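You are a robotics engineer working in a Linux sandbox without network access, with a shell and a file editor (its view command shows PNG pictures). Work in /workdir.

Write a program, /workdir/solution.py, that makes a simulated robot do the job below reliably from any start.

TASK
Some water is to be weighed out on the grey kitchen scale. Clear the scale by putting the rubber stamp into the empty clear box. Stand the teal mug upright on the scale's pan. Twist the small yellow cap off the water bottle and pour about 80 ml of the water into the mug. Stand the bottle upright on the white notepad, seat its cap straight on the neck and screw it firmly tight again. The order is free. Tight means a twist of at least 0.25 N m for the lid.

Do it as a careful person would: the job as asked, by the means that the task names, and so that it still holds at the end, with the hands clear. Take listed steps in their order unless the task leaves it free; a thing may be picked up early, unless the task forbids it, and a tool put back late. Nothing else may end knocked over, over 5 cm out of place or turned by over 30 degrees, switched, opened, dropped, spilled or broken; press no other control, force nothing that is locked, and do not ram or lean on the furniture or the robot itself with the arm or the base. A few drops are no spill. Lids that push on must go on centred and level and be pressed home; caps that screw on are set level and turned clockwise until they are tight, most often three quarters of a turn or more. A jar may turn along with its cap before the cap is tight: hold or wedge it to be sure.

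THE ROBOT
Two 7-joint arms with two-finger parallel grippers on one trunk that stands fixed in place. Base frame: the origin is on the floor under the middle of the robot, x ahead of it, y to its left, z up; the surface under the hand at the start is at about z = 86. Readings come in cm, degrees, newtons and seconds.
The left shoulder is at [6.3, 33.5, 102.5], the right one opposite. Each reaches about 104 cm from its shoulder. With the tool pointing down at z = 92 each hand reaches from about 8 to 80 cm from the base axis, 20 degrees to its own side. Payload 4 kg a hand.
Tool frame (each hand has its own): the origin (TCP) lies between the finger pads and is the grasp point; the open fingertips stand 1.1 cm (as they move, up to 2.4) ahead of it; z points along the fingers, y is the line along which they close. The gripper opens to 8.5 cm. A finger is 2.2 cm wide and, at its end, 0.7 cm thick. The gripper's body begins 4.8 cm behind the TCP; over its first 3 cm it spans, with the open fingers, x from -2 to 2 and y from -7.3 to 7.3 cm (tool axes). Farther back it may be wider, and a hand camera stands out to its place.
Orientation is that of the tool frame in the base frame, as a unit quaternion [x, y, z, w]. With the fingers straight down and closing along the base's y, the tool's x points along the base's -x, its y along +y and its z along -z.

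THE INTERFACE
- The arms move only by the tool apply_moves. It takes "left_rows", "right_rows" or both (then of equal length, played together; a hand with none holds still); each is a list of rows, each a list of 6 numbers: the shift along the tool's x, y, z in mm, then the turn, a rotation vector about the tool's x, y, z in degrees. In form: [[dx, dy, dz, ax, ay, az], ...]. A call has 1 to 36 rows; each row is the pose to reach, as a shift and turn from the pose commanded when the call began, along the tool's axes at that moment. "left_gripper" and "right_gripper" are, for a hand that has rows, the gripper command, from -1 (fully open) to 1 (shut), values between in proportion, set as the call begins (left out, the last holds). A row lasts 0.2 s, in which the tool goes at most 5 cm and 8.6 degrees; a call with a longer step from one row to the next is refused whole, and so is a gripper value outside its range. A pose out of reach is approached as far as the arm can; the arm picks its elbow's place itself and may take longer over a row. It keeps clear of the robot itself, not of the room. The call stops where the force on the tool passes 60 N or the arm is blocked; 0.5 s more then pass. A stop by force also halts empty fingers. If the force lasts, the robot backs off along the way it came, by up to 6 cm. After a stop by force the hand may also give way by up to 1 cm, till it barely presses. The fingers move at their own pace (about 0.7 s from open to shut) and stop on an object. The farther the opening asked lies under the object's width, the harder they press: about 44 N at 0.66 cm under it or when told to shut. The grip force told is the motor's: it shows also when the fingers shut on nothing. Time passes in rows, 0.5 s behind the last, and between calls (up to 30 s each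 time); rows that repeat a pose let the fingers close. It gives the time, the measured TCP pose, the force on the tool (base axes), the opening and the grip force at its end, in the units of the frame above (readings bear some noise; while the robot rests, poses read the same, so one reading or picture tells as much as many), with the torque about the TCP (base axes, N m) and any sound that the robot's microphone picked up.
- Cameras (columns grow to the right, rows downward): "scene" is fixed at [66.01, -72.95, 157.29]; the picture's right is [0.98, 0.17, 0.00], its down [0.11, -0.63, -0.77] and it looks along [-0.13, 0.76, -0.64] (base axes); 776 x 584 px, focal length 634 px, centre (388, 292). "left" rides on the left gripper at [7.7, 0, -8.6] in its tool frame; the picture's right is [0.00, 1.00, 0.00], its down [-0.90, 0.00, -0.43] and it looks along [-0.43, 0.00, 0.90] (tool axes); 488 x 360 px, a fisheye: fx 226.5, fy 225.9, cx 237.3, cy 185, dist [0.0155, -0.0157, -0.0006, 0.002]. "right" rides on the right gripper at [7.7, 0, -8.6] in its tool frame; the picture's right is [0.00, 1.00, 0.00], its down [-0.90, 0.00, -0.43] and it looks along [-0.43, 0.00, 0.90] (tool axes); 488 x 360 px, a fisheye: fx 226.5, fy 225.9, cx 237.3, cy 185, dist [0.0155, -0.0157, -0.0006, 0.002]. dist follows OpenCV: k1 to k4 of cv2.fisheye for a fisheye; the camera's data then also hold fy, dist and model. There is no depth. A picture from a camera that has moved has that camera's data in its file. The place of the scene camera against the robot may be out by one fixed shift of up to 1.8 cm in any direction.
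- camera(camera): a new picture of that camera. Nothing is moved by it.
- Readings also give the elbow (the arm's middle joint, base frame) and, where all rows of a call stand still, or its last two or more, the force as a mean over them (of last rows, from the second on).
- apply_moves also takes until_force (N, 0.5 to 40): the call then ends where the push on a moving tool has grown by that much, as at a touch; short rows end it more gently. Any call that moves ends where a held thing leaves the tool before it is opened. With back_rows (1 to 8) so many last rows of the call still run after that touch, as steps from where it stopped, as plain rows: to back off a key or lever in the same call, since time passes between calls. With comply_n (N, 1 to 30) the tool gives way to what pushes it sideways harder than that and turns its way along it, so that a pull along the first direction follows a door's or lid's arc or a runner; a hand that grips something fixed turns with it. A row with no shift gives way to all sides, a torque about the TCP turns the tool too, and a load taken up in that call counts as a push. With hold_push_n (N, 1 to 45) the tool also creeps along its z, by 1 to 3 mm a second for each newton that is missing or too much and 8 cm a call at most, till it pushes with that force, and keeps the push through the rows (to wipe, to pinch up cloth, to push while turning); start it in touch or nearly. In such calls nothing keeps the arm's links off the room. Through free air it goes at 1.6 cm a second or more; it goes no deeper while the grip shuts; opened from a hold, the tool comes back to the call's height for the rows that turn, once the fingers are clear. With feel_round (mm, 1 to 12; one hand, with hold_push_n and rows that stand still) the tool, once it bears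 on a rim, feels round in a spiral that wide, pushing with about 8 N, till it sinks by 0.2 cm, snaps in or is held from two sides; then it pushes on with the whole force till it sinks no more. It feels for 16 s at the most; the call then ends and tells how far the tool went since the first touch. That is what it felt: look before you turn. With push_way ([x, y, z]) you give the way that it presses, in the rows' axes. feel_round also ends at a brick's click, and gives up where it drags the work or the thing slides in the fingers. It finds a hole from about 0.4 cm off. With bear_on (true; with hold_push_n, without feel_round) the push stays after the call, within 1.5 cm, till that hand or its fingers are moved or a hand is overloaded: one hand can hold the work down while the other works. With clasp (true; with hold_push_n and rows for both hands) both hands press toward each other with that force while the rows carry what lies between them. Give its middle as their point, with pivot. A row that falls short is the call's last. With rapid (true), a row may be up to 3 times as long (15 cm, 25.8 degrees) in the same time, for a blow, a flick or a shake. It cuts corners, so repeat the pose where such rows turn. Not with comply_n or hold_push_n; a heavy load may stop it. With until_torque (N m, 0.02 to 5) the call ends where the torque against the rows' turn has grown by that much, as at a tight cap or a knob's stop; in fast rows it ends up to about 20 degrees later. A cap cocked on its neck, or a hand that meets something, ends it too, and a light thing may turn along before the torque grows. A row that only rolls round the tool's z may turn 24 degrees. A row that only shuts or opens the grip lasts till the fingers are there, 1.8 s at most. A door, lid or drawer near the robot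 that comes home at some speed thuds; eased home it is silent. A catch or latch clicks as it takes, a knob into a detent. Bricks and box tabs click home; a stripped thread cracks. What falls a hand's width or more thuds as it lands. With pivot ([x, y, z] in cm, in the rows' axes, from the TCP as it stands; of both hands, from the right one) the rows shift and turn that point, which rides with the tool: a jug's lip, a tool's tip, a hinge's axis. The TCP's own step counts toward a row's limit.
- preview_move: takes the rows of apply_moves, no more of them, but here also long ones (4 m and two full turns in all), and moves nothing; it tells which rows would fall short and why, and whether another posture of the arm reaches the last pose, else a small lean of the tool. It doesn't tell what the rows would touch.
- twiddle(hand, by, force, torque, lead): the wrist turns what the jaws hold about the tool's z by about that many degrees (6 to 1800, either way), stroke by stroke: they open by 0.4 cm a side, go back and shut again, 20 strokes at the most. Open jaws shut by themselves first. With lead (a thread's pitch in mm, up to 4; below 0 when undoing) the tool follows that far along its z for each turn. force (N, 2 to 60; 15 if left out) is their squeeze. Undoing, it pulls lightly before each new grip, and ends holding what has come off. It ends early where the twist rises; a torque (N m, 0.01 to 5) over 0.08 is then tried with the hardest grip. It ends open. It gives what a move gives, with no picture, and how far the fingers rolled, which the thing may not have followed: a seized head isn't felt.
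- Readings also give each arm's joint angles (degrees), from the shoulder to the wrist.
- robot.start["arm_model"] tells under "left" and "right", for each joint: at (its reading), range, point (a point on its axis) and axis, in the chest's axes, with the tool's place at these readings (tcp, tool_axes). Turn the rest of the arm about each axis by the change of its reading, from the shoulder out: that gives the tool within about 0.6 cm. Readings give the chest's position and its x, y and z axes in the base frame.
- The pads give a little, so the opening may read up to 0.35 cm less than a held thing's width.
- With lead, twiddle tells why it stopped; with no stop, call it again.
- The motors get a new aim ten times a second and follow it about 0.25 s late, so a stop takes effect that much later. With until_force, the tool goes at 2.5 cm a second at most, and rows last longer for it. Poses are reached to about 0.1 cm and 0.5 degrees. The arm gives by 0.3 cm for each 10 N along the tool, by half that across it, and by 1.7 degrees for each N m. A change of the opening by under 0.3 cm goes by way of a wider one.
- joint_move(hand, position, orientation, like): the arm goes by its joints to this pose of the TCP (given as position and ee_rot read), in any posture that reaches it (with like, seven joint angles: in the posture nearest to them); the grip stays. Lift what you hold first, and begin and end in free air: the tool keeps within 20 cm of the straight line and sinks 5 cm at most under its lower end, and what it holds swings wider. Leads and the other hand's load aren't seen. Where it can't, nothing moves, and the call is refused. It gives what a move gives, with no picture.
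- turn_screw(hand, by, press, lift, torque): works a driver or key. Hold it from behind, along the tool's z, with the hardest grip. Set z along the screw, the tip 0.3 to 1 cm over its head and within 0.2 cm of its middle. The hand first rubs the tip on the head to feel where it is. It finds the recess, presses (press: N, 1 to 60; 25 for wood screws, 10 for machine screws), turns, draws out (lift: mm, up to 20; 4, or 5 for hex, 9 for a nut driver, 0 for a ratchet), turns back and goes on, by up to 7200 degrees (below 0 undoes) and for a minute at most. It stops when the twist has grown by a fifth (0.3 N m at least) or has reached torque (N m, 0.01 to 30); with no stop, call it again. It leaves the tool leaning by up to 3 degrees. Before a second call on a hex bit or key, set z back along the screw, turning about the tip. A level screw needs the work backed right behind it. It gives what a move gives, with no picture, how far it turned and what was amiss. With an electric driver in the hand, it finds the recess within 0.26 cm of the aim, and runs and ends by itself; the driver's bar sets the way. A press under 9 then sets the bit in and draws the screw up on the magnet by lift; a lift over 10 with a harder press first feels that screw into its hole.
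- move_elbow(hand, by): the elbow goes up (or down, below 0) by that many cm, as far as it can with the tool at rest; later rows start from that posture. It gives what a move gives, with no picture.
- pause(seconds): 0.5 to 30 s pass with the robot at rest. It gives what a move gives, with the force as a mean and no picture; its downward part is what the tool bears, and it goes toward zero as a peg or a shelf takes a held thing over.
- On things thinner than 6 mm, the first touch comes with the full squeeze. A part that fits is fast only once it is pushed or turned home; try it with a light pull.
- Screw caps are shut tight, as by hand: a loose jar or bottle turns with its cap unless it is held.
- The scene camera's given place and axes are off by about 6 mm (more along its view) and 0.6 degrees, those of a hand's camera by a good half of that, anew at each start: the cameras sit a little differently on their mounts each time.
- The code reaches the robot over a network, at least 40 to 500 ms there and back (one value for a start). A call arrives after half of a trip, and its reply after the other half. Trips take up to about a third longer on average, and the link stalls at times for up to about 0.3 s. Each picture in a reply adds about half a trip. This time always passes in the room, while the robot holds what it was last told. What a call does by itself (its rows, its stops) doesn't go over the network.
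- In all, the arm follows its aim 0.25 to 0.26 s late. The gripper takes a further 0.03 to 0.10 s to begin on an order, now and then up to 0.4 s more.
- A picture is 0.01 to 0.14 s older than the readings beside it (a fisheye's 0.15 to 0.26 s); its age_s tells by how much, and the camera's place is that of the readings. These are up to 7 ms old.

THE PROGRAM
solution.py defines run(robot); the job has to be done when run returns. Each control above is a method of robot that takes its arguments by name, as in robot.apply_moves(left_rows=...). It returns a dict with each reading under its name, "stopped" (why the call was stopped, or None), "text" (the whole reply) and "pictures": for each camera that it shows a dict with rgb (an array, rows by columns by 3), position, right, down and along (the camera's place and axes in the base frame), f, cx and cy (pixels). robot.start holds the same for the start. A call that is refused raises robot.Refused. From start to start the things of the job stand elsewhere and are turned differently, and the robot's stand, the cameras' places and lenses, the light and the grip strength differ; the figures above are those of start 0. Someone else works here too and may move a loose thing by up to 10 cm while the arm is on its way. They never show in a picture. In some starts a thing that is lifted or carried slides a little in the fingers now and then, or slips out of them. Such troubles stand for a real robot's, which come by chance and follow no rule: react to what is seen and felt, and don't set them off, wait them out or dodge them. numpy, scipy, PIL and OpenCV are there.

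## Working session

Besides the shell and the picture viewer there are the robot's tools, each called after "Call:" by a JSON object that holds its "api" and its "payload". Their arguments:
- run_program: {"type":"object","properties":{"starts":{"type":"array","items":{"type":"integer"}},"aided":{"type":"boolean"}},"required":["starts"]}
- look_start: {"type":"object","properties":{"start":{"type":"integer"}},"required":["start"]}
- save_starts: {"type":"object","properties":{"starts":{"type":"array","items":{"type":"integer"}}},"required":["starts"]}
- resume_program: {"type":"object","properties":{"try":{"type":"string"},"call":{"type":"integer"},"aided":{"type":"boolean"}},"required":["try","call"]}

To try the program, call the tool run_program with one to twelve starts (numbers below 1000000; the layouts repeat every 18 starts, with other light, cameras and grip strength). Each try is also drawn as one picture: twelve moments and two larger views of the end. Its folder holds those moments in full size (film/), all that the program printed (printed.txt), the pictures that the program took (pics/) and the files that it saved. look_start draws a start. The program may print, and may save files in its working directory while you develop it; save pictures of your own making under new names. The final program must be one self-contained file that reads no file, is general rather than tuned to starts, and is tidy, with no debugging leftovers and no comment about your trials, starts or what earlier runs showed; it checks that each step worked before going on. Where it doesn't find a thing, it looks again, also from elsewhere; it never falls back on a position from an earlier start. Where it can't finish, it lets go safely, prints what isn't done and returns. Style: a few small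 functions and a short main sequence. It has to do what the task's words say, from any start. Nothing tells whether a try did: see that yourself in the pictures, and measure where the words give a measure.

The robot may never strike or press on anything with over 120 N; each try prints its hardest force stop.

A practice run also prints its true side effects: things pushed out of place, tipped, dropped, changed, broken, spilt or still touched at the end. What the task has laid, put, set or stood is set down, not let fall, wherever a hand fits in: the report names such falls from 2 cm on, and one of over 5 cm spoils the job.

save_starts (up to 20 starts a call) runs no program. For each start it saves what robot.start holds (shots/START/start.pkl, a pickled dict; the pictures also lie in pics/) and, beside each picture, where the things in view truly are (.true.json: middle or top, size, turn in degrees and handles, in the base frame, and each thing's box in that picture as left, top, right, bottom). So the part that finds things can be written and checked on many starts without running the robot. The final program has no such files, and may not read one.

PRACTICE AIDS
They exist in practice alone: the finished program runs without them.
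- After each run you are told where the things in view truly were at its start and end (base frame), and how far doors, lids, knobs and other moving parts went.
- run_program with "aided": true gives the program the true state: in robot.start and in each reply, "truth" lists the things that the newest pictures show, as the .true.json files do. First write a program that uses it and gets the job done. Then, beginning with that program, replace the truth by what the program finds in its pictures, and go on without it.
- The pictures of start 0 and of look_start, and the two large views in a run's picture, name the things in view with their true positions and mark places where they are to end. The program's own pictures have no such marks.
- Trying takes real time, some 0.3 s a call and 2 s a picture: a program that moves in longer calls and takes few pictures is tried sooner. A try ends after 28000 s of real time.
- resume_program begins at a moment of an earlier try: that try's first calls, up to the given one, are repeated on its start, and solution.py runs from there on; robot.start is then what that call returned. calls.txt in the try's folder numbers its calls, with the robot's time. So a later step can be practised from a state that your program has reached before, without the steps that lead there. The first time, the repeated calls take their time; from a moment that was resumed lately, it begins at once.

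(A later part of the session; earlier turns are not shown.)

View /workdir/pics/s.png

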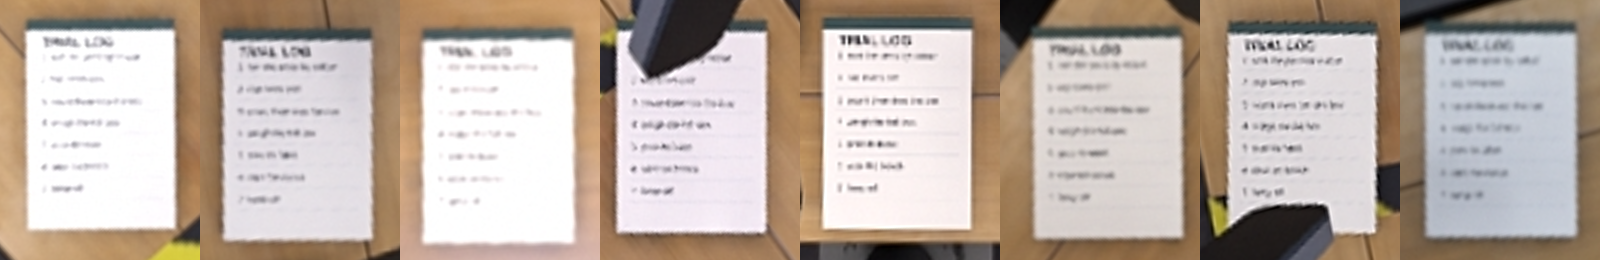

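```bash
cd /workdir && cat -n dev/main.py | sed -n 1,380p
```

```text
     1	"""Clear the scale, stand the mug on it, pour 80 ml, cap the bottle and stand it on the notepad.
     2	
     3	Lengths are in cm and angles in degrees, in the base frame. A thing's place is the middle of its foot.
     4	The left hand moves the stamp, the mug and the cap and reads the display; the right hand has the bottle.
     5	"""
     6	from collections import namedtuple
     7	from types import SimpleNamespace
     8	
     9	import cv2
    10	import numpy as np
    11	from scipy.optimize import least_squares
    12	from scipy.spatial.transform import Rotation
    13	
    14	WATER = 80  # g
    15	TIGHT = 0.5  # N m
    16	TABLE = 86.0
    17	SCALE_HEIGHT, MUG_HEIGHT, KNOB_HEIGHT, LIP_HEIGHT = 1.8, 9.5, 6.1, 21.3
    18	CARRY_HOLD, NECK_HOLD = 10.5, 12.0  # grip heights on the bottle; from the upper one the camera sees the cap
    19	CAP_HOLD = 2.5  # TCP over the lower edge of the cap, which is held with the fingertips
    20	UP = np.array([0.0, 0.0, 1.0])
    21	OVERHEAD = [15, 19, 0, 46, 6, 94, -14]  # arm postures
    22	SIDEWAYS = [-60, 60, -65, 100, -30, 60, 110]
    23	
    24	
    25	class Trouble(Exception):
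    26	    """A step did not work out."""
    27	
    28	
    29	# ---------------------------------------------------------------- geometry
    30	
    31	def heading(yaw):
    32	    return np.array([np.cos(np.radians(yaw)), np.sin(np.radians(yaw)), 0.0])
    33	
    34	
    35	def wrap(angle):
    36	    return (angle + 180) % 360 - 180
    37	
    38	
    39	def at(place, z):
    40	    return np.array([place[0], place[1], z], float)
    41	
    42	
    43	def apart(a, b):
    44	    return np.hypot(a[0] - b[0], a[1] - b[1])
    45	
    46	
    47	def ramp(x, low, high):
    48	    return np.clip((x - low) / (high - low), 0, 1)
    49	
    50	
    51	def tool(yaw, lean=0.0):
    52	    """Fingers down with the camera toward yaw, then swung up toward yaw by lean."""
    53	    return Rotation.from_euler("ZYX", [yaw, -lean, 180], degrees=True)
    54	
    55	
    56	def outside(shape, u, v):
    57	    """Signed distance from a rounded oblong: (length, width, corner radius, shift along u)."""
    58	    length, width, corner, shift = shape
    59	    a, b = abs(u - shift) - length / 2 + corner, abs(v) - width / 2 + corner
    60	    return np.hypot(np.maximum(a, 0), np.maximum(b, 0)) + np.minimum(np.maximum(a, b), 0) - corner
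    61	
    62	
    63	def on_scale(scale, ahead=1.8, left=0.0):
    64	    """A point on top of the scale; the middle of the pan unless told otherwise."""
    65	    return scale.place + ahead * heading(scale.yaw) + left * heading(scale.yaw + 90) + SCALE_HEIGHT * UP
    66	
    67	
    68	def covers(thing, shape, place, margin=0.0):
    69	    offset = place - thing.place
    70	    return outside(shape, offset @ heading(thing.yaw), offset @ heading(thing.yaw + 90)) < -margin
    71	
    72	
    73	def skirt(path, obstacle, radius):
    74	    """Bend a path round an obstacle."""
    75	    away = (path - obstacle) * [1, 1, 0]
    76	    distance = np.linalg.norm(away, axis=1, keepdims=True) + 1e-6
    77	    radius = min(radius, distance[0, 0], distance[-1, 0])
    78	    return path + away / distance * np.maximum(radius - distance, 0)
    79	
    80	
    81	# ---------------------------------------------------------------- seeing
    82	
    83	SCALE, NOTEPAD, BOX = (22, 17, 1.8, 0), (21, 14.8, 0, 0), (17.4, 13.2, 1.2, 0)
    84	MUG, HANDLE, STAMP, DISC = (7.8, 7.8, 3.9, 0), (2.6, 1.2, 0, 6.2), (6.2, 3.2, 0.2, 0), (3, 3, 1.5, 0)
    85	
    86	# A band is (cue, height, shape, from, to): the cue is expected between these distances from the shape's edge.
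    87	Stencil = namedtuple("Stencil", "least_score cell size yaws bands")
    88	STENCILS = {
    89	    "scale": Stencil(0.4, 0.35, 15, range(-30, 31, 3), [
    90	        ("pale", 1.8, SCALE, -2, 0), ("wood", 1.8, SCALE, 0.3, 1.8), ("not white", 1.8, SCALE, -9, 0),
    91	        ("bright", 1.8, SCALE, -0.7, 0), ("not bright", 1.8, SCALE, 0, 0.7)]),
    92	    "notepad": Stencil(0.25, 0.4, 15, range(0, 180, 4), [
    93	        ("white", 0.8, NOTEPAD, -9, 0), ("not white", 0.8, NOTEPAD, 0.2, 1.7),
    94	        ("bright", 0.8, NOTEPAD, -0.7, 0), ("not bright", 0.8, NOTEPAD, 0, 0.7)]),
    95	    "box": Stencil(0.25, 0.3, 12, range(0, 180, 3), [
    96	        ("pale", 6.6, BOX, -9, 0), ("not white", 6.6, BOX, -9, -1), ("bright", 6.6, BOX, -0.7, 0),
    97	        ("not bright", 6.6, BOX, 0.2, 0.9), ("not bright", 6.6, BOX, -1.7, -1)]),
    98	    "mug": Stencil(0.3, 0.15, 5, [0], [
    99	        ("by teal", 9.5, MUG, -4, 0), ("not teal", 9.5, MUG, -4, -0.4), ("not wood", 9.5, MUG, -1.5, -0.4),
   100	        ("bright", 9.5, MUG, -0.3, -0.1), ("bright", 9.5, MUG, -0.25, -0.05), ("not bright", 9.5, MUG, 0.2, 0.45)]),
   101	    "handle": Stencil(0.2, 0.15, 8, range(0, 360, 6), [("teal", 7.5, HANDLE, -1, 0)]),
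   102	    "stamp": Stencil(0.6, 0.2, 5, range(0, 180, 10), [
   103	        ("wood", 2, STAMP, -2, 0), ("pale", 2, STAMP, 0.2, 1.2), ("wood", 6.3, DISC, -2, 0)]),
   104	    "bottle": Stencil(0.22, 0.2, 4, [0], [("yellow", 20.9, DISC, -2, 0), ("not yellow", 20.9, DISC, 0.8, 1.8)]),
   105	    "cap": Stencil(0.3, 0.2, 4, [0], [("yellow", 0.7, DISC, -2, 0), ("not yellow", 0.7, DISC, 0.8, 1.8)]),
   106	    "bare table": Stencil(0.93, 0.3, 5, [0], [("not pale", 0, DISC, -2, 3), ("wood", 0, DISC, -2, 3)]),
   107	}
   108	Sighting = namedtuple("Sighting", "score place yaw")
   109	
   110	# Outlines of the yellow parts as (radius, height) circles: the neck's ring, ring and cap, the cap alone.
   111	RING = [(1.46, 20.0), (1.46, 20.4)]
   112	CAPPED = [(1.48, 20.0), (1.53, 20.7), (1.48, 21.9)]
   113	CAP = [(1.53, 0.2), (1.48, 1.4)]
   114	WAYS = np.array([heading(yaw) for yaw in range(0, 360, 10)])
   115	
   116	GLYPHS = """
   117	........ ........ ........ ........ ........ ........ ........ ........ ........ ........ ........
   118	.+####+. ..+##+.. .+####+. .+####+. ....##+. .######. ..+###+. +######+ .+####+. .+####+. ........
   119	.+#++##. .+###+.. .##++##. .##++##. ...+##+. .##...+. .+##+##. .++++##+ .##+.##. +##++##. ........
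   120	.##..+#. .+.+#+.. .++..+#. .+...+#+ ...###+. .#+..... .##..... ....+#+. .#+..+#. +#+..##. .+##++++
   121	.#+..+#+ ...+#+.. .....##. ....+##. ..#++#+. .###++.. .#++++.. ....##+. .##.+##. +#+..+#+ +##++##+
   122	+#+..+#+ ...+#+.. ....##+. ...###+. .+#..#+. .######. +######. ...+#+.. .+####+. +##++##+ +#+..+#+
   123	+#+..+#+ ...+#+.. ..+##+.. ...++#+. .#+.+#+. .+...+#+ +##..+#+ ...##+.. .##+.##. .+#####+ +#+..+#+
   124	+#+..+#+ ...+#+.. .+##+... .....+#+ +##+###+ .....+#+ +#+..+#+ ..+#+... +#+..+#+ ..++.+#+ +#+..+#+
   125	.##..##. ...+#+.. .##+.... +#+..+#+ +++####+ +#+..+#+ +##..+#+ ..+#+... +#+..+#+ .++..##. +#+..##+
   126	.+####+. .++###++ +######+ .######. ....+#+. +######. .+#####. ..##+... +##++##. .#####+. +######+
   127	..+##+.. .+####++ .++####+ .++##+.. .....++. .++##+.. ..+##++. ..+#+... .++###.. .+###+.. .++++##+
   128	........ ........ ........ ........ ........ ........ ........ ........ ........ ........ .++..+#+
   129	........ ........ ........ ........ ........ ........ ........ ........ ........ ........ .##++##.
   130	........ ........ ........ ........ ........ ........ ........ ........ ........ ........ .++##++.
   131	........ ........ ........ ........ ........ ........ ........ ........ ........ ........ ........
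   132	"""
   133	
   134	
   135	def project(picture, points):
   136	    """Pixels of base-frame points in a hand's fisheye picture."""
   137	    offset = points - picture["position"]
   138	    x, y, z = (offset @ picture[axis] for axis in ("right", "down", "along"))
   139	    radial = np.hypot(x, y) + 1e-9
   140	    angle = np.arctan2(radial, z)
   141	    gain = angle * np.polyval([*picture["dist"][::-1], 1], angle ** 2) / radial
   142	    return np.stack([picture["cx"] + picture["f"] * gain * x, picture["cy"] + picture["fy"] * gain * y], -1)
   143	
   144	
   145	def sample(picture, image, points):
   146	    return cv2.remap(np.float32(image), np.float32(project(picture, points)), None, cv2.INTER_LINEAR)
   147	
   148	
   149	def cues(picture):
   150	    """Maps from 0 to 1 of what each pixel looks like; the table's wood is the gauge of light and colour cast."""
   151	    rgb = cv2.GaussianBlur(np.float32(picture["rgb"]) / 255, (0, 0), 0.6)
   152	    hue, sat, val = cv2.split(cv2.cvtColor(rgb, cv2.COLOR_RGB2HSV))
   153	    r, g, b = cv2.split(np.log(rgb + 0.02))
   154	    table = (abs(hue - 29) < 14) & (abs(sat - 0.47) < 0.2) & (val > 0.25)
   155	    warmth, light = (np.median((r - b)[table]), np.median(g[table])) if table.any() else (0.6, -0.7)
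   156	    blue = np.maximum(b, light - 0.7)
   157	    teal = ramp(abs(hue - 180), 25, 18) * ramp(sat, 0.2, 0.32) * ramp(val, 0.06, 0.12)
   158	    maps = {
   159	        "pale": ramp((r - b) / warmth, 0.7, 0.3) * ramp(g - light, -0.8, -0.5) * ramp(sat, 0.5, 0.35),
   160	        "wood": ramp((r - b) / warmth, 0.2, 0.5) * ramp(val, 0.1, 0.2),
   161	        "white": ramp(np.minimum(r, b) - light, 0.3, 0.5),
   162	        "bright": 0.5 + 0.5 * np.tanh((blue - cv2.GaussianBlur(blue, (0, 0), 4)) / 0.06),
   163	        "yellow": ramp(abs(hue - 43), 9, 6.5) * ramp(sat, 0.56, 0.66) * ramp(val, 0.15, 0.25),
   164	        "teal": teal,
   165	        "by teal": cv2.dilate(cv2.erode(teal, np.ones((3, 3))), np.ones((81, 81))),
   166	    }
   167	    return {**maps, **{"not " + name: 1 - image for name, image in maps.items()}}
   168	
   169	
   170	def match(picture, name, near, span=(13, 13)):
   171	    """The best fit of a thing's stencil to the picture, as seen from above, within span of near."""
   172	    stencil, maps = STENCILS[name], cues(picture)
   173	    cell = stencil.cell
   174	
   175	    def grid(reach):
   176	        return np.meshgrid(*[cell * np.arange(-(r // cell), r // cell + 1) for r in reach], indexing="ij")
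   177	
   178	    x, y = grid(np.add(span, stencil.size))
   179	    u, v = grid([stencil.size] * 2)
   180	    views = [sample(picture, maps[cue], near + np.dstack([x, y, 0 * x + z])) for cue, z, *_ in stencil.bands]
   181	    fits = []
   182	    for yaw in stencil.yaws:
   183	        c, s, _ = heading(yaw)
   184	        score = 1.0
   185	        for view, (_, _, shape, low, high) in zip(views, stencil.bands):
   186	            edge = outside(shape, c * u + s * v, c * v - s * u)
   187	            band = np.float32(ramp(edge - low, -cell / 2, cell / 2) * ramp(high - edge, -cell / 2, cell / 2))
   188	            score = score * cv2.matchTemplate(view, band / band.sum(), cv2.TM_CCORR)
   189	        peak = np.unravel_index(score.argmax(), score.shape) - np.array(score.shape) // 2
   190	        fits.append(Sighting(score.max(), near + cell * at(peak, 0), yaw))
   191	    return max(fits, key=lambda fit: fit.score)
   192	
   193	
   194	def sight(picture, name, near, span=(13, 13), strictness=1.0):
   195	    """Like match, but None unless the fit is a good one."""
   196	    fit = match(picture, name, near, span)
   197	    return fit if fit.score > strictness * STENCILS[name].least_score else None
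   198	
   199	
   200	def yellow_outline(picture, middle):
   201	    """How far the yellow part near this point reaches in the picture along each of WAYS."""
   202	    r, g, b = cv2.split(cv2.GaussianBlur(np.float32(picture["rgb"]), (0, 0), 0.7))
   203	    gold = np.minimum(r, g) - b - 0.6 * abs(r - g)
   204	    radius = 3.6 * picture["f"] / np.linalg.norm(middle - picture["position"])
   205	    pixels = np.dstack(np.indices(gold.shape)[::-1])
   206	    window = np.linalg.norm(pixels - project(picture, middle), axis=2) < radius
   207	    ground, peak = np.percentile(gold[window], [60, 99.5]) if window.any() else (0, 0)
   208	    if peak - ground < 25:
   209	        raise Trouble("nothing yellow is where the cap or the neck should be")
   210	    mask = window & (gold > 0.7 * max(ground, 0) + 0.3 * peak)
   211	    _, labels = cv2.connectedComponents(cv2.dilate(np.uint8(mask), np.ones((int(radius / 7) + 1, 3))))
   212	    blob = mask & (labels == np.bincount(labels[mask], gold[mask] ** 2).argmax())
   213	    return (pixels[blob] @ WAYS[:, :2].T).max(0) + 0.3
   214	
   215	
   216	def fit_outline(picture, outline, circles, place, height_known=False):
   217	    """The place of an upright round part that has this outline."""
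   218	    body = np.vstack([radius * WAYS + height * UP for radius, height in circles])
   219	    stiffness = [0.1, 0.1, 1000 if height_known else 0.1]
   220	
   221	    def misfit(shift):
   222	        reach = (project(picture, place + shift + body) @ WAYS[:, :2].T).max(0)
   223	        return np.r_[reach - outline, stiffness * shift]
   224	
   225	    fit = least_squares(misfit, np.zeros(3), loss="soft_l1")
   226	    if np.sqrt(np.mean(fit.fun ** 2)) > 0.12 * outline.mean():
   227	        raise Trouble("the cap or the neck does not look upright and whole")
   228	    return place + fit.x
   229	
   230	
   231	def see_neck(hand, place):
   232	    """The bottle from the side: its place, and the height of its yellow parts over their width."""
   233	    picture = hand.look()
   234	    outline = yellow_outline(picture, place + 20.8 * UP)
   235	    stack = (outline[9] + outline[27]) / (outline[0] + outline[18])
   236	    capped = stack > 0.4
   237	    place = fit_outline(picture, outline, CAPPED if capped else RING, place)
   238	    return SimpleNamespace(place=place, stack=stack, capped=capped)
   239	
   240	
   241	def read_display(picture, scale):
   242	    """The three digits before the display's 'g', or None."""
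   243	    rows, columns = np.mgrid[-60:60, -100:100][..., None] * 0.0467
   244	    face = on_scale(scale, -8.6 - rows, 0.5 - columns)
   245	    ink = -sample(picture, picture["rgb"].mean(2), face)
   246	    art = [[[".+#".index(c) for c in word] for word in line.split()] for line in GLYPHS.strip().splitlines()]
   247	    glyphs = [cv2.GaussianBlur(cv2.resize(g, None, fx=3, fy=3), (0, 0), 1) for g in np.float32(art).swapaxes(0, 1)]
   248	    *digits, unit = [cv2.matchTemplate(ink, glyph, cv2.TM_CCOEFF_NORMED) for glyph in glyphs]
   249	    digits = [cv2.dilate(digit, np.ones((5, 5))) for digit in digits]
   250	    slots = np.array([np.roll(digits, shift, axis=2) for shift in (85, 61, 37)])
   251	    score = np.minimum(unit, slots.max(1).min(0))
   252	    row, column = np.unravel_index((score + unit).argmax(), score.shape)
   253	    return int(slots[:, :, row, column].argmax(1) @ [100, 10, 1]) if score[row, column] > 0.75 else None
   254	
   255	
   256	# ---------------------------------------------------------------- moving
   257	
   258	class Hand:
   259	    """One arm with its gripper, its camera and its latest readings."""
   260	
   261	    def __init__(self, robot, side):
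   262	        self.robot, self.side, self.reply = robot, side, robot.start
   263	        self.sign = 1 if side == "left" else -1
   264	        self.shoulder = np.array([6.0, 33.0 * self.sign, 102.5])
   265	
   266	    def read(self, name):
   267	        return np.array(self.reply[f"{self.side}_{name}"])
   268	
   269	    @property
   270	    def place(self):
   271	        return self.read("position")
   272	
   273	    @property
   274	    def turn(self):
   275	        return Rotation.from_quat(self.read("ee_rot"))
   276	
   277	    def look(self):
   278	        return self.robot.camera(camera=self.side)["pictures"][self.side]
   279	
   280	    def holds(self, narrowest=0.3, widest=7.0):
   281	        return self.read("grip_force") > 5 and narrowest < self.read("finger_gap") < widest
   282	
   283	    def facing(self, place):
   284	        x, y, _ = place - self.shoulder
   285	        return np.degrees(np.arctan2(y, x))
   286	
   287	    def stretch(self, place, turn):
   288	        """Distance from the shoulder to the wrist at this pose."""
   289	        return np.linalg.norm(place - 31 * turn.apply(UP) - self.shoulder)
   290	
   291	    def lean_to_reach(self, place, yaw):
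   292	        return next((lean for lean in range(0, 75, 3) if self.stretch(place, tool(yaw, lean)) < 71), 75)
   293	
   294	    def call(self, control, **arguments):
   295	        """Use a control; gives the reason why it stopped early, or ''."""
   296	        try:
   297	            self.reply = getattr(self.robot, control)(**arguments)
   298	        except self.robot.Refused as refusal:
   299	            raise Trouble(f"{control} was refused: {refusal}") from None
   300	        return self.reply["stopped"] or ""
   301	
   302	    def play(self, rows, **options):
   303	        return self.call("apply_moves", **{f"{self.side}_rows": np.array(rows, float).tolist()}, **options)
   304	
   305	    def grip(self, gap):
   306	        self.play([[0] * 6], **{f"{self.side}_gripper": 1 - 2 * min(float(gap), 8.5) / 8.5})
   307	
   308	    def roll(self, angle):
   309	        self.play([[0, 0, 0, 0, 0, a] for a in np.linspace(0, angle, int(abs(angle) / 20) + 2)[1:]])
   310	
   311	    def follow(self, poses, step=4.0, touch=None):
   312	        """Go through these poses in straight lines. With touch (N), stop at a touch and tell whether there was one."""
   313	        path = []
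   314	        for (start, first), (end, last) in zip([(self.place, self.turn)] + poses, poses):
   315	            swing = (first.inv() * last).as_rotvec()
   316	            count = int(max(np.linalg.norm(end - start) / step, np.degrees(np.linalg.norm(swing)) / 7)) + 1
   317	            path += [(start + k * (end - start), first * Rotation.from_rotvec(k * swing))
   318	                     for k in np.arange(1, count + 1) / count]
   319	        for begin in range(0, len(path), 36):
   320	            back = self.turn.inv()
   321	            rows = [[*10 * back.apply(place - self.place), *(back * turn).as_rotvec(degrees=True)]
   322	                    for place, turn in path[begin:begin + 36]]
   323	            stopped = self.play(rows, **({"until_force": touch} if touch else {}))
   324	            if touch and "force" in stopped:
   325	                return True
   326	            if stopped:
   327	                raise Trouble(stopped)
   328	        if np.linalg.norm(self.place - poses[-1][0]) > 2:
   329	            raise Trouble(f"the {self.side} hand fell short")
   330	        return False
   331	
   332	    def move(self, place, turn=None, **options):
   333	        return self.follow([(place, self.turn if turn is None else turn)], **options)
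   334	
   335	    def reach_in(self, place):
   336	        """The last few cm to a thing, by feel."""
   337	        if self.move(place, step=0.4, touch=4):
   338	            raise Trouble(f"the {self.side} fingers met something")
   339	
   340	    def lower(self):
   341	        """Go down until the held thing stands on something."""
   342	        self.move(at(self.place, TABLE + 1), step=0.3, touch=4)
   343	
   344	    def let_go(self):
   345	        """Open the fingers and draw them back."""
   346	        self.grip(self.read("finger_gap") + 2.6)
   347	        self.withdraw()
   348	
   349	    def withdraw(self):
   350	        """Back off and rise over everything on the table."""
   351	        if self.place[2] > TABLE + 28:
   352	            return
   353	        self.play([[0, 0, -20 * k, 0, 0, 0] for k in range(1, 5)])
   354	        yaw, pitch, _ = self.turn.as_euler("ZYX", degrees=True)
   355	        above = at(self.place, TABLE + 31)
   356	        self.move(above, tool(yaw, max(-pitch, self.lean_to_reach(above, yaw))))
   357	
   358	    def swing(self, place, turn, posture=OVERHEAD):
   359	        """Go by the joints to a pose high over the table."""
   360	        self.withdraw()
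   361	        stopped = self.call("joint_move", hand=self.side, position=[float(x) for x in place],
   362	                            orientation=turn.as_quat().tolist(), like=posture)
   363	        if stopped:
   364	            raise Trouble(stopped)
   365	
   366	    def stand_by(self):
   367	        """Wait at the side, with the camera on the middle of the table."""
   368	        self.swing([50, 36 * self.sign, 128], tool(-30 * self.sign, 35))
   369	
   370	
   371	# ---------------------------------------------------------------- finding and carrying
   372	
   373	def survey(hand, *names):
   374	    """Find things anywhere on the table, from one lookout after another."""
   375	    found = dict.fromkeys(names)
   376	    for x, y, yaw, lean in (52, 22, 0, 25), (34, 28, 0, 15), (60, 6, -20, 40):
   377	        hand.swing([x, y * hand.sign, TABLE + 42], tool(yaw * hand.sign, lean))
   378	        picture = hand.look()
   379	        found = {name: found[name] or sight(picture, name, at((62, 0), TABLE), (44, 58)) for name in names}
   380	        if all(found.values()):
```

```bash
cd /workdir && cat -n dev/main.py | sed -n 380,800p; cat dev/shim.py
```

```text
   380	        if all(found.values()):
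   381	            return list(found.values())
   382	    raise Trouble("not found: " + ", ".join(name for name in names if not found[name]))
   383	
   384	
   385	def confirm(hand, name, place, slack=3.0):
   386	    """Look again at a thing, which should still be about where it was."""
   387	    seen = sight(hand.look(), name, place, strictness=0.7)
   388	    if not seen or apart(seen.place, place) > slack:
   389	        raise Trouble(f"the {name} is not where it should be")
   390	    return seen
   391	
   392	
   393	def track(watcher, name, target, go_over):
   394	    """Bring a load over its target, and follow the target if the other hand sees that it was moved."""
   395	    for _ in range(3):
   396	        go_over(target)
   397	        seen = sight(watcher.look(), name, target.place)
   398	        if not seen or apart(seen.place, target.place) < 2.5:
   399	            return target
   400	        target = seen
   401	    raise Trouble(f"the {name} keeps moving")
   402	
   403	
   404	def carry(hand, path, turn, weight=0.0):
   405	    """Carry a load along a path in short legs, feeling after each that it still hangs in the fingers."""
   406	    first = hand.turn
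   407	    swing = (first.inv() * turn).as_rotvec() / len(path)
   408	    poses = [(place, first * Rotation.from_rotvec(k * swing)) for k, place in enumerate(path, 1)]
   409	    for begin in range(0, len(poses), 5):
   410	        hand.follow(poses[begin:begin + 5], step=2.5)
   411	        if not hand.holds() or weight and hand.read("force")[2] > -weight / 2:
   412	            raise Trouble(f"the load slipped in the {hand.side} hand")
   413	
   414	
   415	def line(start, end):
   416	    return np.linspace(start, end, int(np.linalg.norm(end - start) / 2) + 2)
   417	
   418	
   419	def lift(hand, by, weight=0.0):
   420	    carry(hand, line(hand.place, hand.place + by * UP), hand.turn, weight)
   421	
   422	
   423	def shut_on(hand, name, narrowest, widest):
   424	    hand.grip(0)
   425	    if not hand.holds(narrowest, widest):
   426	        raise Trouble(f"the fingers did not get the {name}")
   427	
   428	
   429	# ---------------------------------------------------------------- stamp and mug
   430	
   431	def stamp_into_box(job):
   432	    left = job.left
   433	    job.right.stand_by()
   434	    scale, box = survey(left, "scale", "box")
   435	    picture = left.look()
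   436	    job.box = box
   437	    if sight(picture, "stamp", box.place, (4, 4)):
   438	        return
   439	    stamp = match(picture, "stamp", on_scale(scale, 0), (12, 10))
   440	    lean = left.lean_to_reach(box.place + 17 * UP, left.facing(box.place))
   441	    turn = tool(left.facing(stamp.place), lean)
   442	    left.grip(7.5)
   443	    for height, slack in (8, 3), (0, 1.5):
   444	        left.move(stamp.place + (KNOB_HEIGHT + height) * UP - 6 * turn.apply(UP), turn)
   445	        stamp = confirm(left, "stamp", stamp.place, slack)
   446	    left.reach_in(stamp.place + KNOB_HEIGHT * UP)
   447	    shut_on(left, "stamp", 2.2, 3.5)
   448	    lift(left, 8)
   449	    job.box = track(job.right, "box", box, lambda goal: carry(
   450	        left, line(left.place, at(goal.place, left.place[2])), tool(left.facing(goal.place), lean)))
   451	    left.lower()
   452	    left.grip(5.5)
   453	    left.move(left.place + 10 * UP - 4 * heading(left.facing(left.place)))
   454	    confirm(left, "stamp", job.box.place, 5)
   455	
   456	
   457	def pinch_mug(hand, mug, pan):
   458	    """Take the mug by its rim; gives the tool's pose for the pan that leaves the handle clear of the bottle."""
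   459	    yaw = hand.facing(mug.place)
   460	    above = mug.place + 24 * UP - 5 * heading(yaw)
   461	    hand.grip(3.8)
   462	    hand.move(above, tool(yaw, max(15, hand.lean_to_reach(above, yaw))))
   463	    mug = confirm(hand, "mug", mug.place)
   464	    handle = match(hand.look(), "handle", mug.place, (0, 0)).yaw
   465	    from_bottle = wrap(handle + hand.facing(pan) - yaw + 155)
   466	    extra = np.copysign(max(0, 70 - abs(from_bottle)), from_bottle)
   467	    yaw, pan_yaw = yaw - extra / 2, hand.facing(pan) + extra / 2
   468	    side = np.copysign(90, wrap(yaw - handle))
   469	    rim, pan_rim = (3.7 * heading(y + side) + (MUG_HEIGHT - 0.8) * UP for y in (yaw, pan_yaw))
   470	    lean = max(hand.lean_to_reach(mug.place + rim + 7 * UP, yaw), hand.lean_to_reach(pan + pan_rim + 7 * UP, pan_yaw))
   471	    hand.move(mug.place + rim + 6 * UP - 2.5 * heading(yaw), tool(yaw, lean))
   472	    mug = confirm(hand, "mug", mug.place, 1.5)
   473	    hand.move(mug.place + rim + 3.8 * UP)
   474	    hand.reach_in(mug.place + rim)
   475	    shut_on(hand, "mug", 0.3, 1.3)
   476	    return pan_rim, tool(pan_yaw, lean)
   477	
   478	
   479	def mug_onto_scale(job):
   480	    left = job.left
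   481	    scale, mug = survey(left, "scale", "mug")
   482	    if covers(scale, SCALE, mug.place):
   483	        mug = confirm(left, "mug", mug.place + SCALE_HEIGHT * UP)
   484	    if apart(mug.place, on_scale(scale)) > 2.5:
   485	        rim, turn = pinch_mug(left, mug, on_scale(scale))
   486	        lift(left, 3, weight=3)
   487	        scale = track(job.right, "scale", scale, lambda goal: carry(
   488	            left, line(left.place, at(on_scale(goal) + rim, left.place[2])), turn, weight=3))
   489	        left.lower()
   490	        left.let_go()
   491	    left.move(on_scale(scale) + [-8, 8, 28], tool(-25, 25))
   492	    job.scale = confirm(left, "scale", scale.place)
   493	    job.mug = confirm(left, "mug", on_scale(job.scale), 3.2)
   494	
   495	
   496	# ---------------------------------------------------------------- bottle
   497	
   498	def side_grip(hand, place):
   499	    """A nearly level tool, turned so that the arm is neither cramped nor stretched at the bottle."""
   500	    turns = [tool(yaw, 82) for yaw in np.linspace(hand.facing(place), 90, 40)]
   501	    return min(turns, key=lambda turn: abs(hand.stretch(place + NECK_HOLD * UP, turn) - 55))
   502	
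   503	
   504	def approach_bottle(job):
   505	    """Find the bottle and bring the open jaws round it."""
   506	    right = job.right
   507	    right.grip(8.5)
   508	    bottle, job.notepad = survey(right, "bottle", "notepad")
   509	    turn = side_grip(right, bottle.place)
   510	    ahead = turn.apply(UP) * [1, 1, 0]
   511	    right.swing(bottle.place + 32 * UP - 14 * ahead, turn, SIDEWAYS)
   512	    place = confirm(right, "bottle", bottle.place).place
   513	    for back in 14, 6:
   514	        right.move(place + NECK_HOLD * UP - back * ahead, turn, step=3)
   515	        place = at(see_neck(right, place).place, TABLE)
   516	    right.move(place + NECK_HOLD * UP - 5 * ahead, turn)
   517	    right.reach_in(place + NECK_HOLD * UP)
   518	
   519	
   520	def hold_bottle(job, height):
   521	    """Let the bottle stand by itself and take a fresh, square grip on it; gives the view of its neck."""
   522	    right = job.right
   523	    if right.holds(4.5):
   524	        right.lower()
   525	        right.grip(8.5)
   526	    else:
   527	        approach_bottle(job)
   528	    right.move(at(right.place, TABLE + NECK_HOLD))
   529	    neck = see_neck(right, at(right.place, TABLE))
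   530	    right.move(at(neck.place, TABLE + height))
   531	    shut_on(right, "bottle", 5.3, 6.8)
   532	    return see_neck(right, at(right.place, TABLE)) if height == NECK_HOLD else neck
   533	
   534	
   535	def carry_bottle(job, goal, turn):
   536	    path = line(job.right.place, at(goal, job.right.place[2]))
   537	    carry(job.right, skirt(skirt(path, job.box.place, 16), job.mug.place, 20), turn, weight=3.2)
   538	
   539	
   540	def bare_spot(picture, wish):
   541	    """The first free piece of table at or to the left of this point."""
   542	    for shift in range(0, 13, 3):
   543	        if sight(picture, "bare table", wish + [0, shift, 0], (0, 0)):
   544	            return wish + [0, shift, 0]
   545	    raise Trouble("there is no free room in front of the scale")
   546	
   547	
   548	def fetch_bottle(job):
   549	    """Bring the bottle in front of the scale, where both hands reach it."""
   550	    front = at(on_scale(job.scale) - [21, 0, 0], TABLE)
   551	    job.left.swing(front + [-6, 10, 36], tool(0, 22))
   552	    picture = job.left.look()
   553	    job.bottle_spot = bare_spot(picture, front)
   554	    job.cap_spot = bare_spot(picture, job.bottle_spot + [0, 21, 0])
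   555	    job.left.stand_by()
   556	    hold_bottle(job, CARRY_HOLD)
   557	    lift(job.right, 2.5, weight=3.2)
   558	    carry_bottle(job, job.bottle_spot, tool(100, 82))
   559	
   560	
   561	def bottle_onto_notepad(job):
   562	    right = job.right
   563	    job.left.swing([55, 12, 128], tool(-60, 35))
   564	    hold_bottle(job, CARRY_HOLD)
   565	    lift(right, 2.5, weight=3.2)
   566	    track(job.left, "notepad", job.notepad, lambda goal: carry_bottle(job, goal.place, side_grip(right, goal.place)))
   567	    right.lower()
   568	    right.let_go()
   569	    job.left.stand_by()
   570	    bottle, job.notepad = survey(right, "bottle", "notepad")
   571	    if not covers(job.notepad, NOTEPAD, bottle.place, 3.5):
   572	        raise Trouble("the bottle is not wholly on the notepad")
   573	
   574	
   575	# ---------------------------------------------------------------- cap
   576	
   577	def centre_over(hand, place, circles):
   578	    """Hover over a yellow part and place it from two opposite sides, which cancels the camera's own error."""
   579	    top = circles[-1][1]
   580	    hand.move(place + (top + 5.5) * UP, tool(hand.facing(place)))
   581	    fits = []
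   582	    for angle in 90, -180:
   583	        hand.roll(angle)
   584	        picture = hand.look()
   585	        outline = yellow_outline(picture, place + (top - 0.7) * UP)
   586	        fits.append(fit_outline(picture, outline, circles, place, height_known=True))
   587	    if apart(*fits) > 2.2:
   588	        raise Trouble("the cap was moved")
   589	    return np.mean(fits, axis=0)
   590	
   591	
   592	def unwind(hand):
   593	    hand.roll(-hand.read("joint angles")[6])
   594	
   595	
   596	def lay_cap_down(job):
   597	    left = job.left
   598	    lift(left, 3)
   599	    unwind(left)
   600	    turn = tool(left.facing(job.cap_spot))
   601	    left.follow([(left.place + [0, 12, 0], turn), (job.cap_spot + 12 * UP, turn), (job.cap_spot + 4 * UP, turn)], step=3)
   602	    left.lower()
   603	    left.let_go()
   604	
   605	
   606	def uncap(job):
   607	    left = job.left
   608	    neck = hold_bottle(job, NECK_HOLD)
   609	    if not neck.capped:
   610	        return
   611	    job.tight_stack = job.tight_stack or neck.stack
   612	    left.swing(at(neck.place, TABLE + 32), tool(left.facing(neck.place)))
   613	    left.grip(5.5)
   614	    place = centre_over(left, at(neck.place, TABLE), CAPPED)
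   615	    job.neck_error = neck.place - place
   616	    left.move(place + (LIP_HEIGHT + 3) * UP)
   617	    left.reach_in(place + (LIP_HEIGHT + 1.3) * UP)
   618	    if "come off" not in left.call("twiddle", hand="left", by=-900, force=20, torque=1.5, lead=-3):
   619	        raise Trouble("the cap did not come off")
   620	    lay_cap_down(job)
   621	    if see_neck(job.right, place).capped:
   622	        raise Trouble("the cap is still on the bottle")
   623	
   624	
   625	def pick_cap_up(job):
   626	    left = job.left
   627	    left.withdraw()
   628	    left.grip(5.5)
   629	    left.move(job.cap_spot + [-6, 0, 31], tool(0, 15))
   630	    cap = sight(left.look(), "cap", job.cap_spot) or survey(left, "cap")[0]
   631	    left.move(cap.place + 26 * UP, tool(left.facing(cap.place)))
   632	    place = centre_over(left, cap.place, CAP)
   633	    unwind(left)
   634	    left.move(place + 4 * UP, tool(left.facing(place)))
   635	    left.reach_in(place + CAP_HOLD * UP)
   636	    shut_on(left, "cap", 2.8, 3.5)
   637	
   638	
   639	def seat_cap(hand, place):
   640	    """Set the held cap level on the neck; tells whether it sank onto the thread."""
   641	    turn = tool(hand.facing(place))
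   642	    lip = place + (LIP_HEIGHT + CAP_HOLD) * UP
   643	    hand.follow([(at(hand.place, lip[2] + 2.5), hand.turn), (lip + 2.5 * UP, turn)], step=3)
   644	    hand.move(lip + 0.4 * UP, turn, step=1)
   645	    if not hand.holds(2.8, 3.5):
   646	        raise Trouble("the cap slipped")
   647	    hand.play([[0] * 6] * 3, hold_push_n=8, feel_round=5)
   648	    return hand.place[2] < lip[2] - 0.3
   649	
   650	
   651	def recap(job):
   652	    left = job.left
   653	    if hold_bottle(job, NECK_HOLD).capped:
   654	        uncap(job)
   655	    pick_cap_up(job)
   656	    place = at(see_neck(job.right, at(job.right.place, TABLE)).place - job.neck_error, TABLE)
   657	    if not seat_cap(left, place):
   658	        lay_cap_down(job)
   659	        raise Trouble("the cap did not sink onto the neck")
   660	    stopped = left.call("twiddle", hand="left", by=900, force=30, torque=TIGHT, lead=3)
   661	    left.grip(5.5)
   662	    left.withdraw()
   663	    unwind(left)
   664	    neck = see_neck(job.right, place)
   665	    print(f"cap: {stopped}; height to width {neck.stack:.2f}, at first {job.tight_stack:.2f}")
   666	    if "torque asked for" not in stopped or not neck.capped or neck.stack > job.tight_stack + 0.045:
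   667	        raise Trouble("the cap is not screwed home")
   668	
   669	
   670	# ---------------------------------------------------------------- water
   671	
   672	DISPLAY_VIEWS = [((-8, 14, 10), -55, 35), ((-3, 18, 12), -80, 40), ((4, 16, 8), -100, 45)]
   673	
   674	
   675	def face_display(job, view):
   676	    offset, yaw, lean = view
   677	    job.left.move(on_scale(job.scale, -8.6, 1) + offset, tool(yaw, lean))
   678	
   679	
   680	def weigh(job):
   681	    """Read the display, from other sides if need be."""
   682	    for view in [None] + DISPLAY_VIEWS:
   683	        if view:
   684	            face_display(job, view)
   685	        grams = read_display(job.left.look(), job.scale)
   686	        if grams is not None:
   687	            return grams
   688	    raise Trouble("the display cannot be read")
   689	
   690	
   691	def pouring_pose(mug, lip, upright, tilt):
   692	    """The hand's pose that tips the lip (given in the tool's axes) over the mug and keeps the foot off the scale."""
   693	    turn = Rotation.from_rotvec(tilt * heading(100), degrees=True) * upright
   694	    c, s, _ = heading(tilt)
   695	    short = max(1.3, 22 - LIP_HEIGHT * s)
   696	    height = max(MUG_HEIGHT + 3.6, 2.2 + LIP_HEIGHT * c + 3.2 * s)
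   697	    return mug.place - short * heading(10) + height * UP - turn.apply(lip), turn
   698	
   699	
   700	def meter_out(job, pose):
   701	    """Tip on in steps that shrink as the display nears the goal."""
   702	    poured, gain = weigh(job) - job.tare, 0
   703	    while poured + gain / 2 < WATER - 1.5:
   704	        job.tilt += np.clip((WATER - poured - 2 * gain) / 50, 0.15 * (gain < 2), 1.2)
   705	        if job.tilt > 100 or poured < -20:
   706	            raise Trouble("no water arrives on the scale")
   707	        job.right.follow([pose(job.tilt)] * 4)
   708	        if not job.right.holds(5.3):
   709	            raise Trouble("the bottle slipped")
   710	        gain = weigh(job) - job.tare - poured
   711	        poured += gain
   712	
   713	
   714	def pour(job):
   715	    right = job.right
   716	    mug_onto_scale(job)
   717	    job.left.move(job.left.place + [-8, 10, 0])
   718	    face_display(job, DISPLAY_VIEWS[0])
   719	    job.tare = job.tare or weigh(job)
   720	    hold_bottle(job, CARRY_HOLD)
   721	    upright = right.turn
   722	    lip = upright.inv().apply((LIP_HEIGHT - CARRY_HOLD) * UP)
   723	    lift(right, 2.5, weight=3.2)
   724	    home = right.place
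   725	
   726	    def pose(tilt):
   727	        return pouring_pose(job.mug, lip, upright, tilt)
   728	
   729	    try:
   730	        right.follow([pose(tilt) for tilt in np.linspace(0, job.tilt, 24)], step=1.5)
   731	        meter_out(job, pose)
   732	    finally:
   733	        tilt = np.degrees((right.turn * upright.inv()).magnitude())
   734	        right.follow([pose(tilt) for tilt in np.linspace(tilt, 0, 21)[1:]] + [(home, upright)], step=1.5)
   735	        job.tilt -= 2
   736	    poured = weigh(job) - job.tare
   737	    print(f"poured {poured} g")
   738	    if poured < WATER - 6:
   739	        raise Trouble("there is too little water in the mug")
   740	
   741	
   742	# ---------------------------------------------------------------- the job
   743	
   744	STEPS = [
   745	    ("put the stamp into the box", stamp_into_box),
   746	    ("stand the mug on the scale", mug_onto_scale),
   747	    ("fetch the bottle", fetch_bottle),
   748	    ("twist the cap off", uncap),
   749	    ("pour the water", pour),
   750	    ("screw the cap on", recap),
   751	    ("stand the bottle on the notepad", bottle_onto_notepad),
   752	]
   753	
   754	
   755	def free(hand):
   756	    """Set down what the hand holds and get clear of it."""
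   757	    try:
   758	        if hand.holds():
   759	            hand.lower()
   760	        hand.let_go()
   761	    except Trouble as trouble:
   762	        print(f"while freeing the {hand.side} hand: {trouble}")
   763	
   764	
   765	def attempt(job, name, step):
   766	    """Each step begins with a look at how things stand, so it can simply be tried again."""
   767	    for _ in range(4):
   768	        try:
   769	            step(job)
   770	            return True
   771	        except Trouble as trouble:
   772	            print(f"{name}: {trouble}")
   773	            free(job.left)
   774	    return False
   775	
   776	
   777	def run(robot):
   778	    job = SimpleNamespace(left=Hand(robot, "left"), right=Hand(robot, "right"), tare=None, tight_stack=None, tilt=66.0)
   779	    for done, (name, step) in enumerate(STEPS):
   780	        if not attempt(job, name, step):
   781	            free(job.right)
   782	            print("Not done:", "; ".join(name for name, _ in STEPS[done:]))
   783	            return
   784	    print("Done.")


# ---- practice-only logging
import json as _json, time as _time, traceback as _tb
_LOG = []; _N = [0]; _T = {}; _run = run; _match = match; _rd = read_display; _fo = fit_outline
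def _where():
    return ">".join(f.name for f in _tb.extract_stack() if f.name in globals() and f.name not in ("run", "attempt", "_where", "match", "sight", "read_display", "fit_outline") and not f.name.startswith("_"))
class _Spy:
    def __init__(s, r): s.r = r; s.start = r.start; s.Refused = r.Refused
    def __getattr__(s, name):
        def f(**kw):
            t0 = _time.time(); r = getattr(s.r, name)(**kw); _N[0] += 1
            _LOG.append(dict(n=_N[0], name=name, where=_where(), real=_time.time() - t0, kw={k: (len(v) if k.endswith("rows") else v) for k, v in kw.items()}, **{k: v for k, v in r.items() if k not in ("pictures", "text")}))
            return r
        return f
def match(p, name, near, span=(13, 13)):
    r = _match(p, name, near, span); _LOG.append(dict(n=_N[0], name="match", where=_where(), what=name, near=near, score=float(r.score), place=r.place, yaw=r.yaw)); return r
def read_display(p, s):
    r = _rd(p, s); _LOG.append(dict(n=_N[0], name="read", where=_where(), grams=r)); return r
def fit_outline(p, o, c, place, **k):
    r = _fo(p, o, c, place, **k); _LOG.append(dict(n=_N[0], name="fit", where=_where(), near=place, place=r, stack=float((o[9] + o[27]) / (o[0] + o[18])))); return r
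def run(robot):
    try: _run(_Spy(robot))
    finally: _json.dump(_LOG, open("log.json", "w"), default=lambda a: a.tolist())
```

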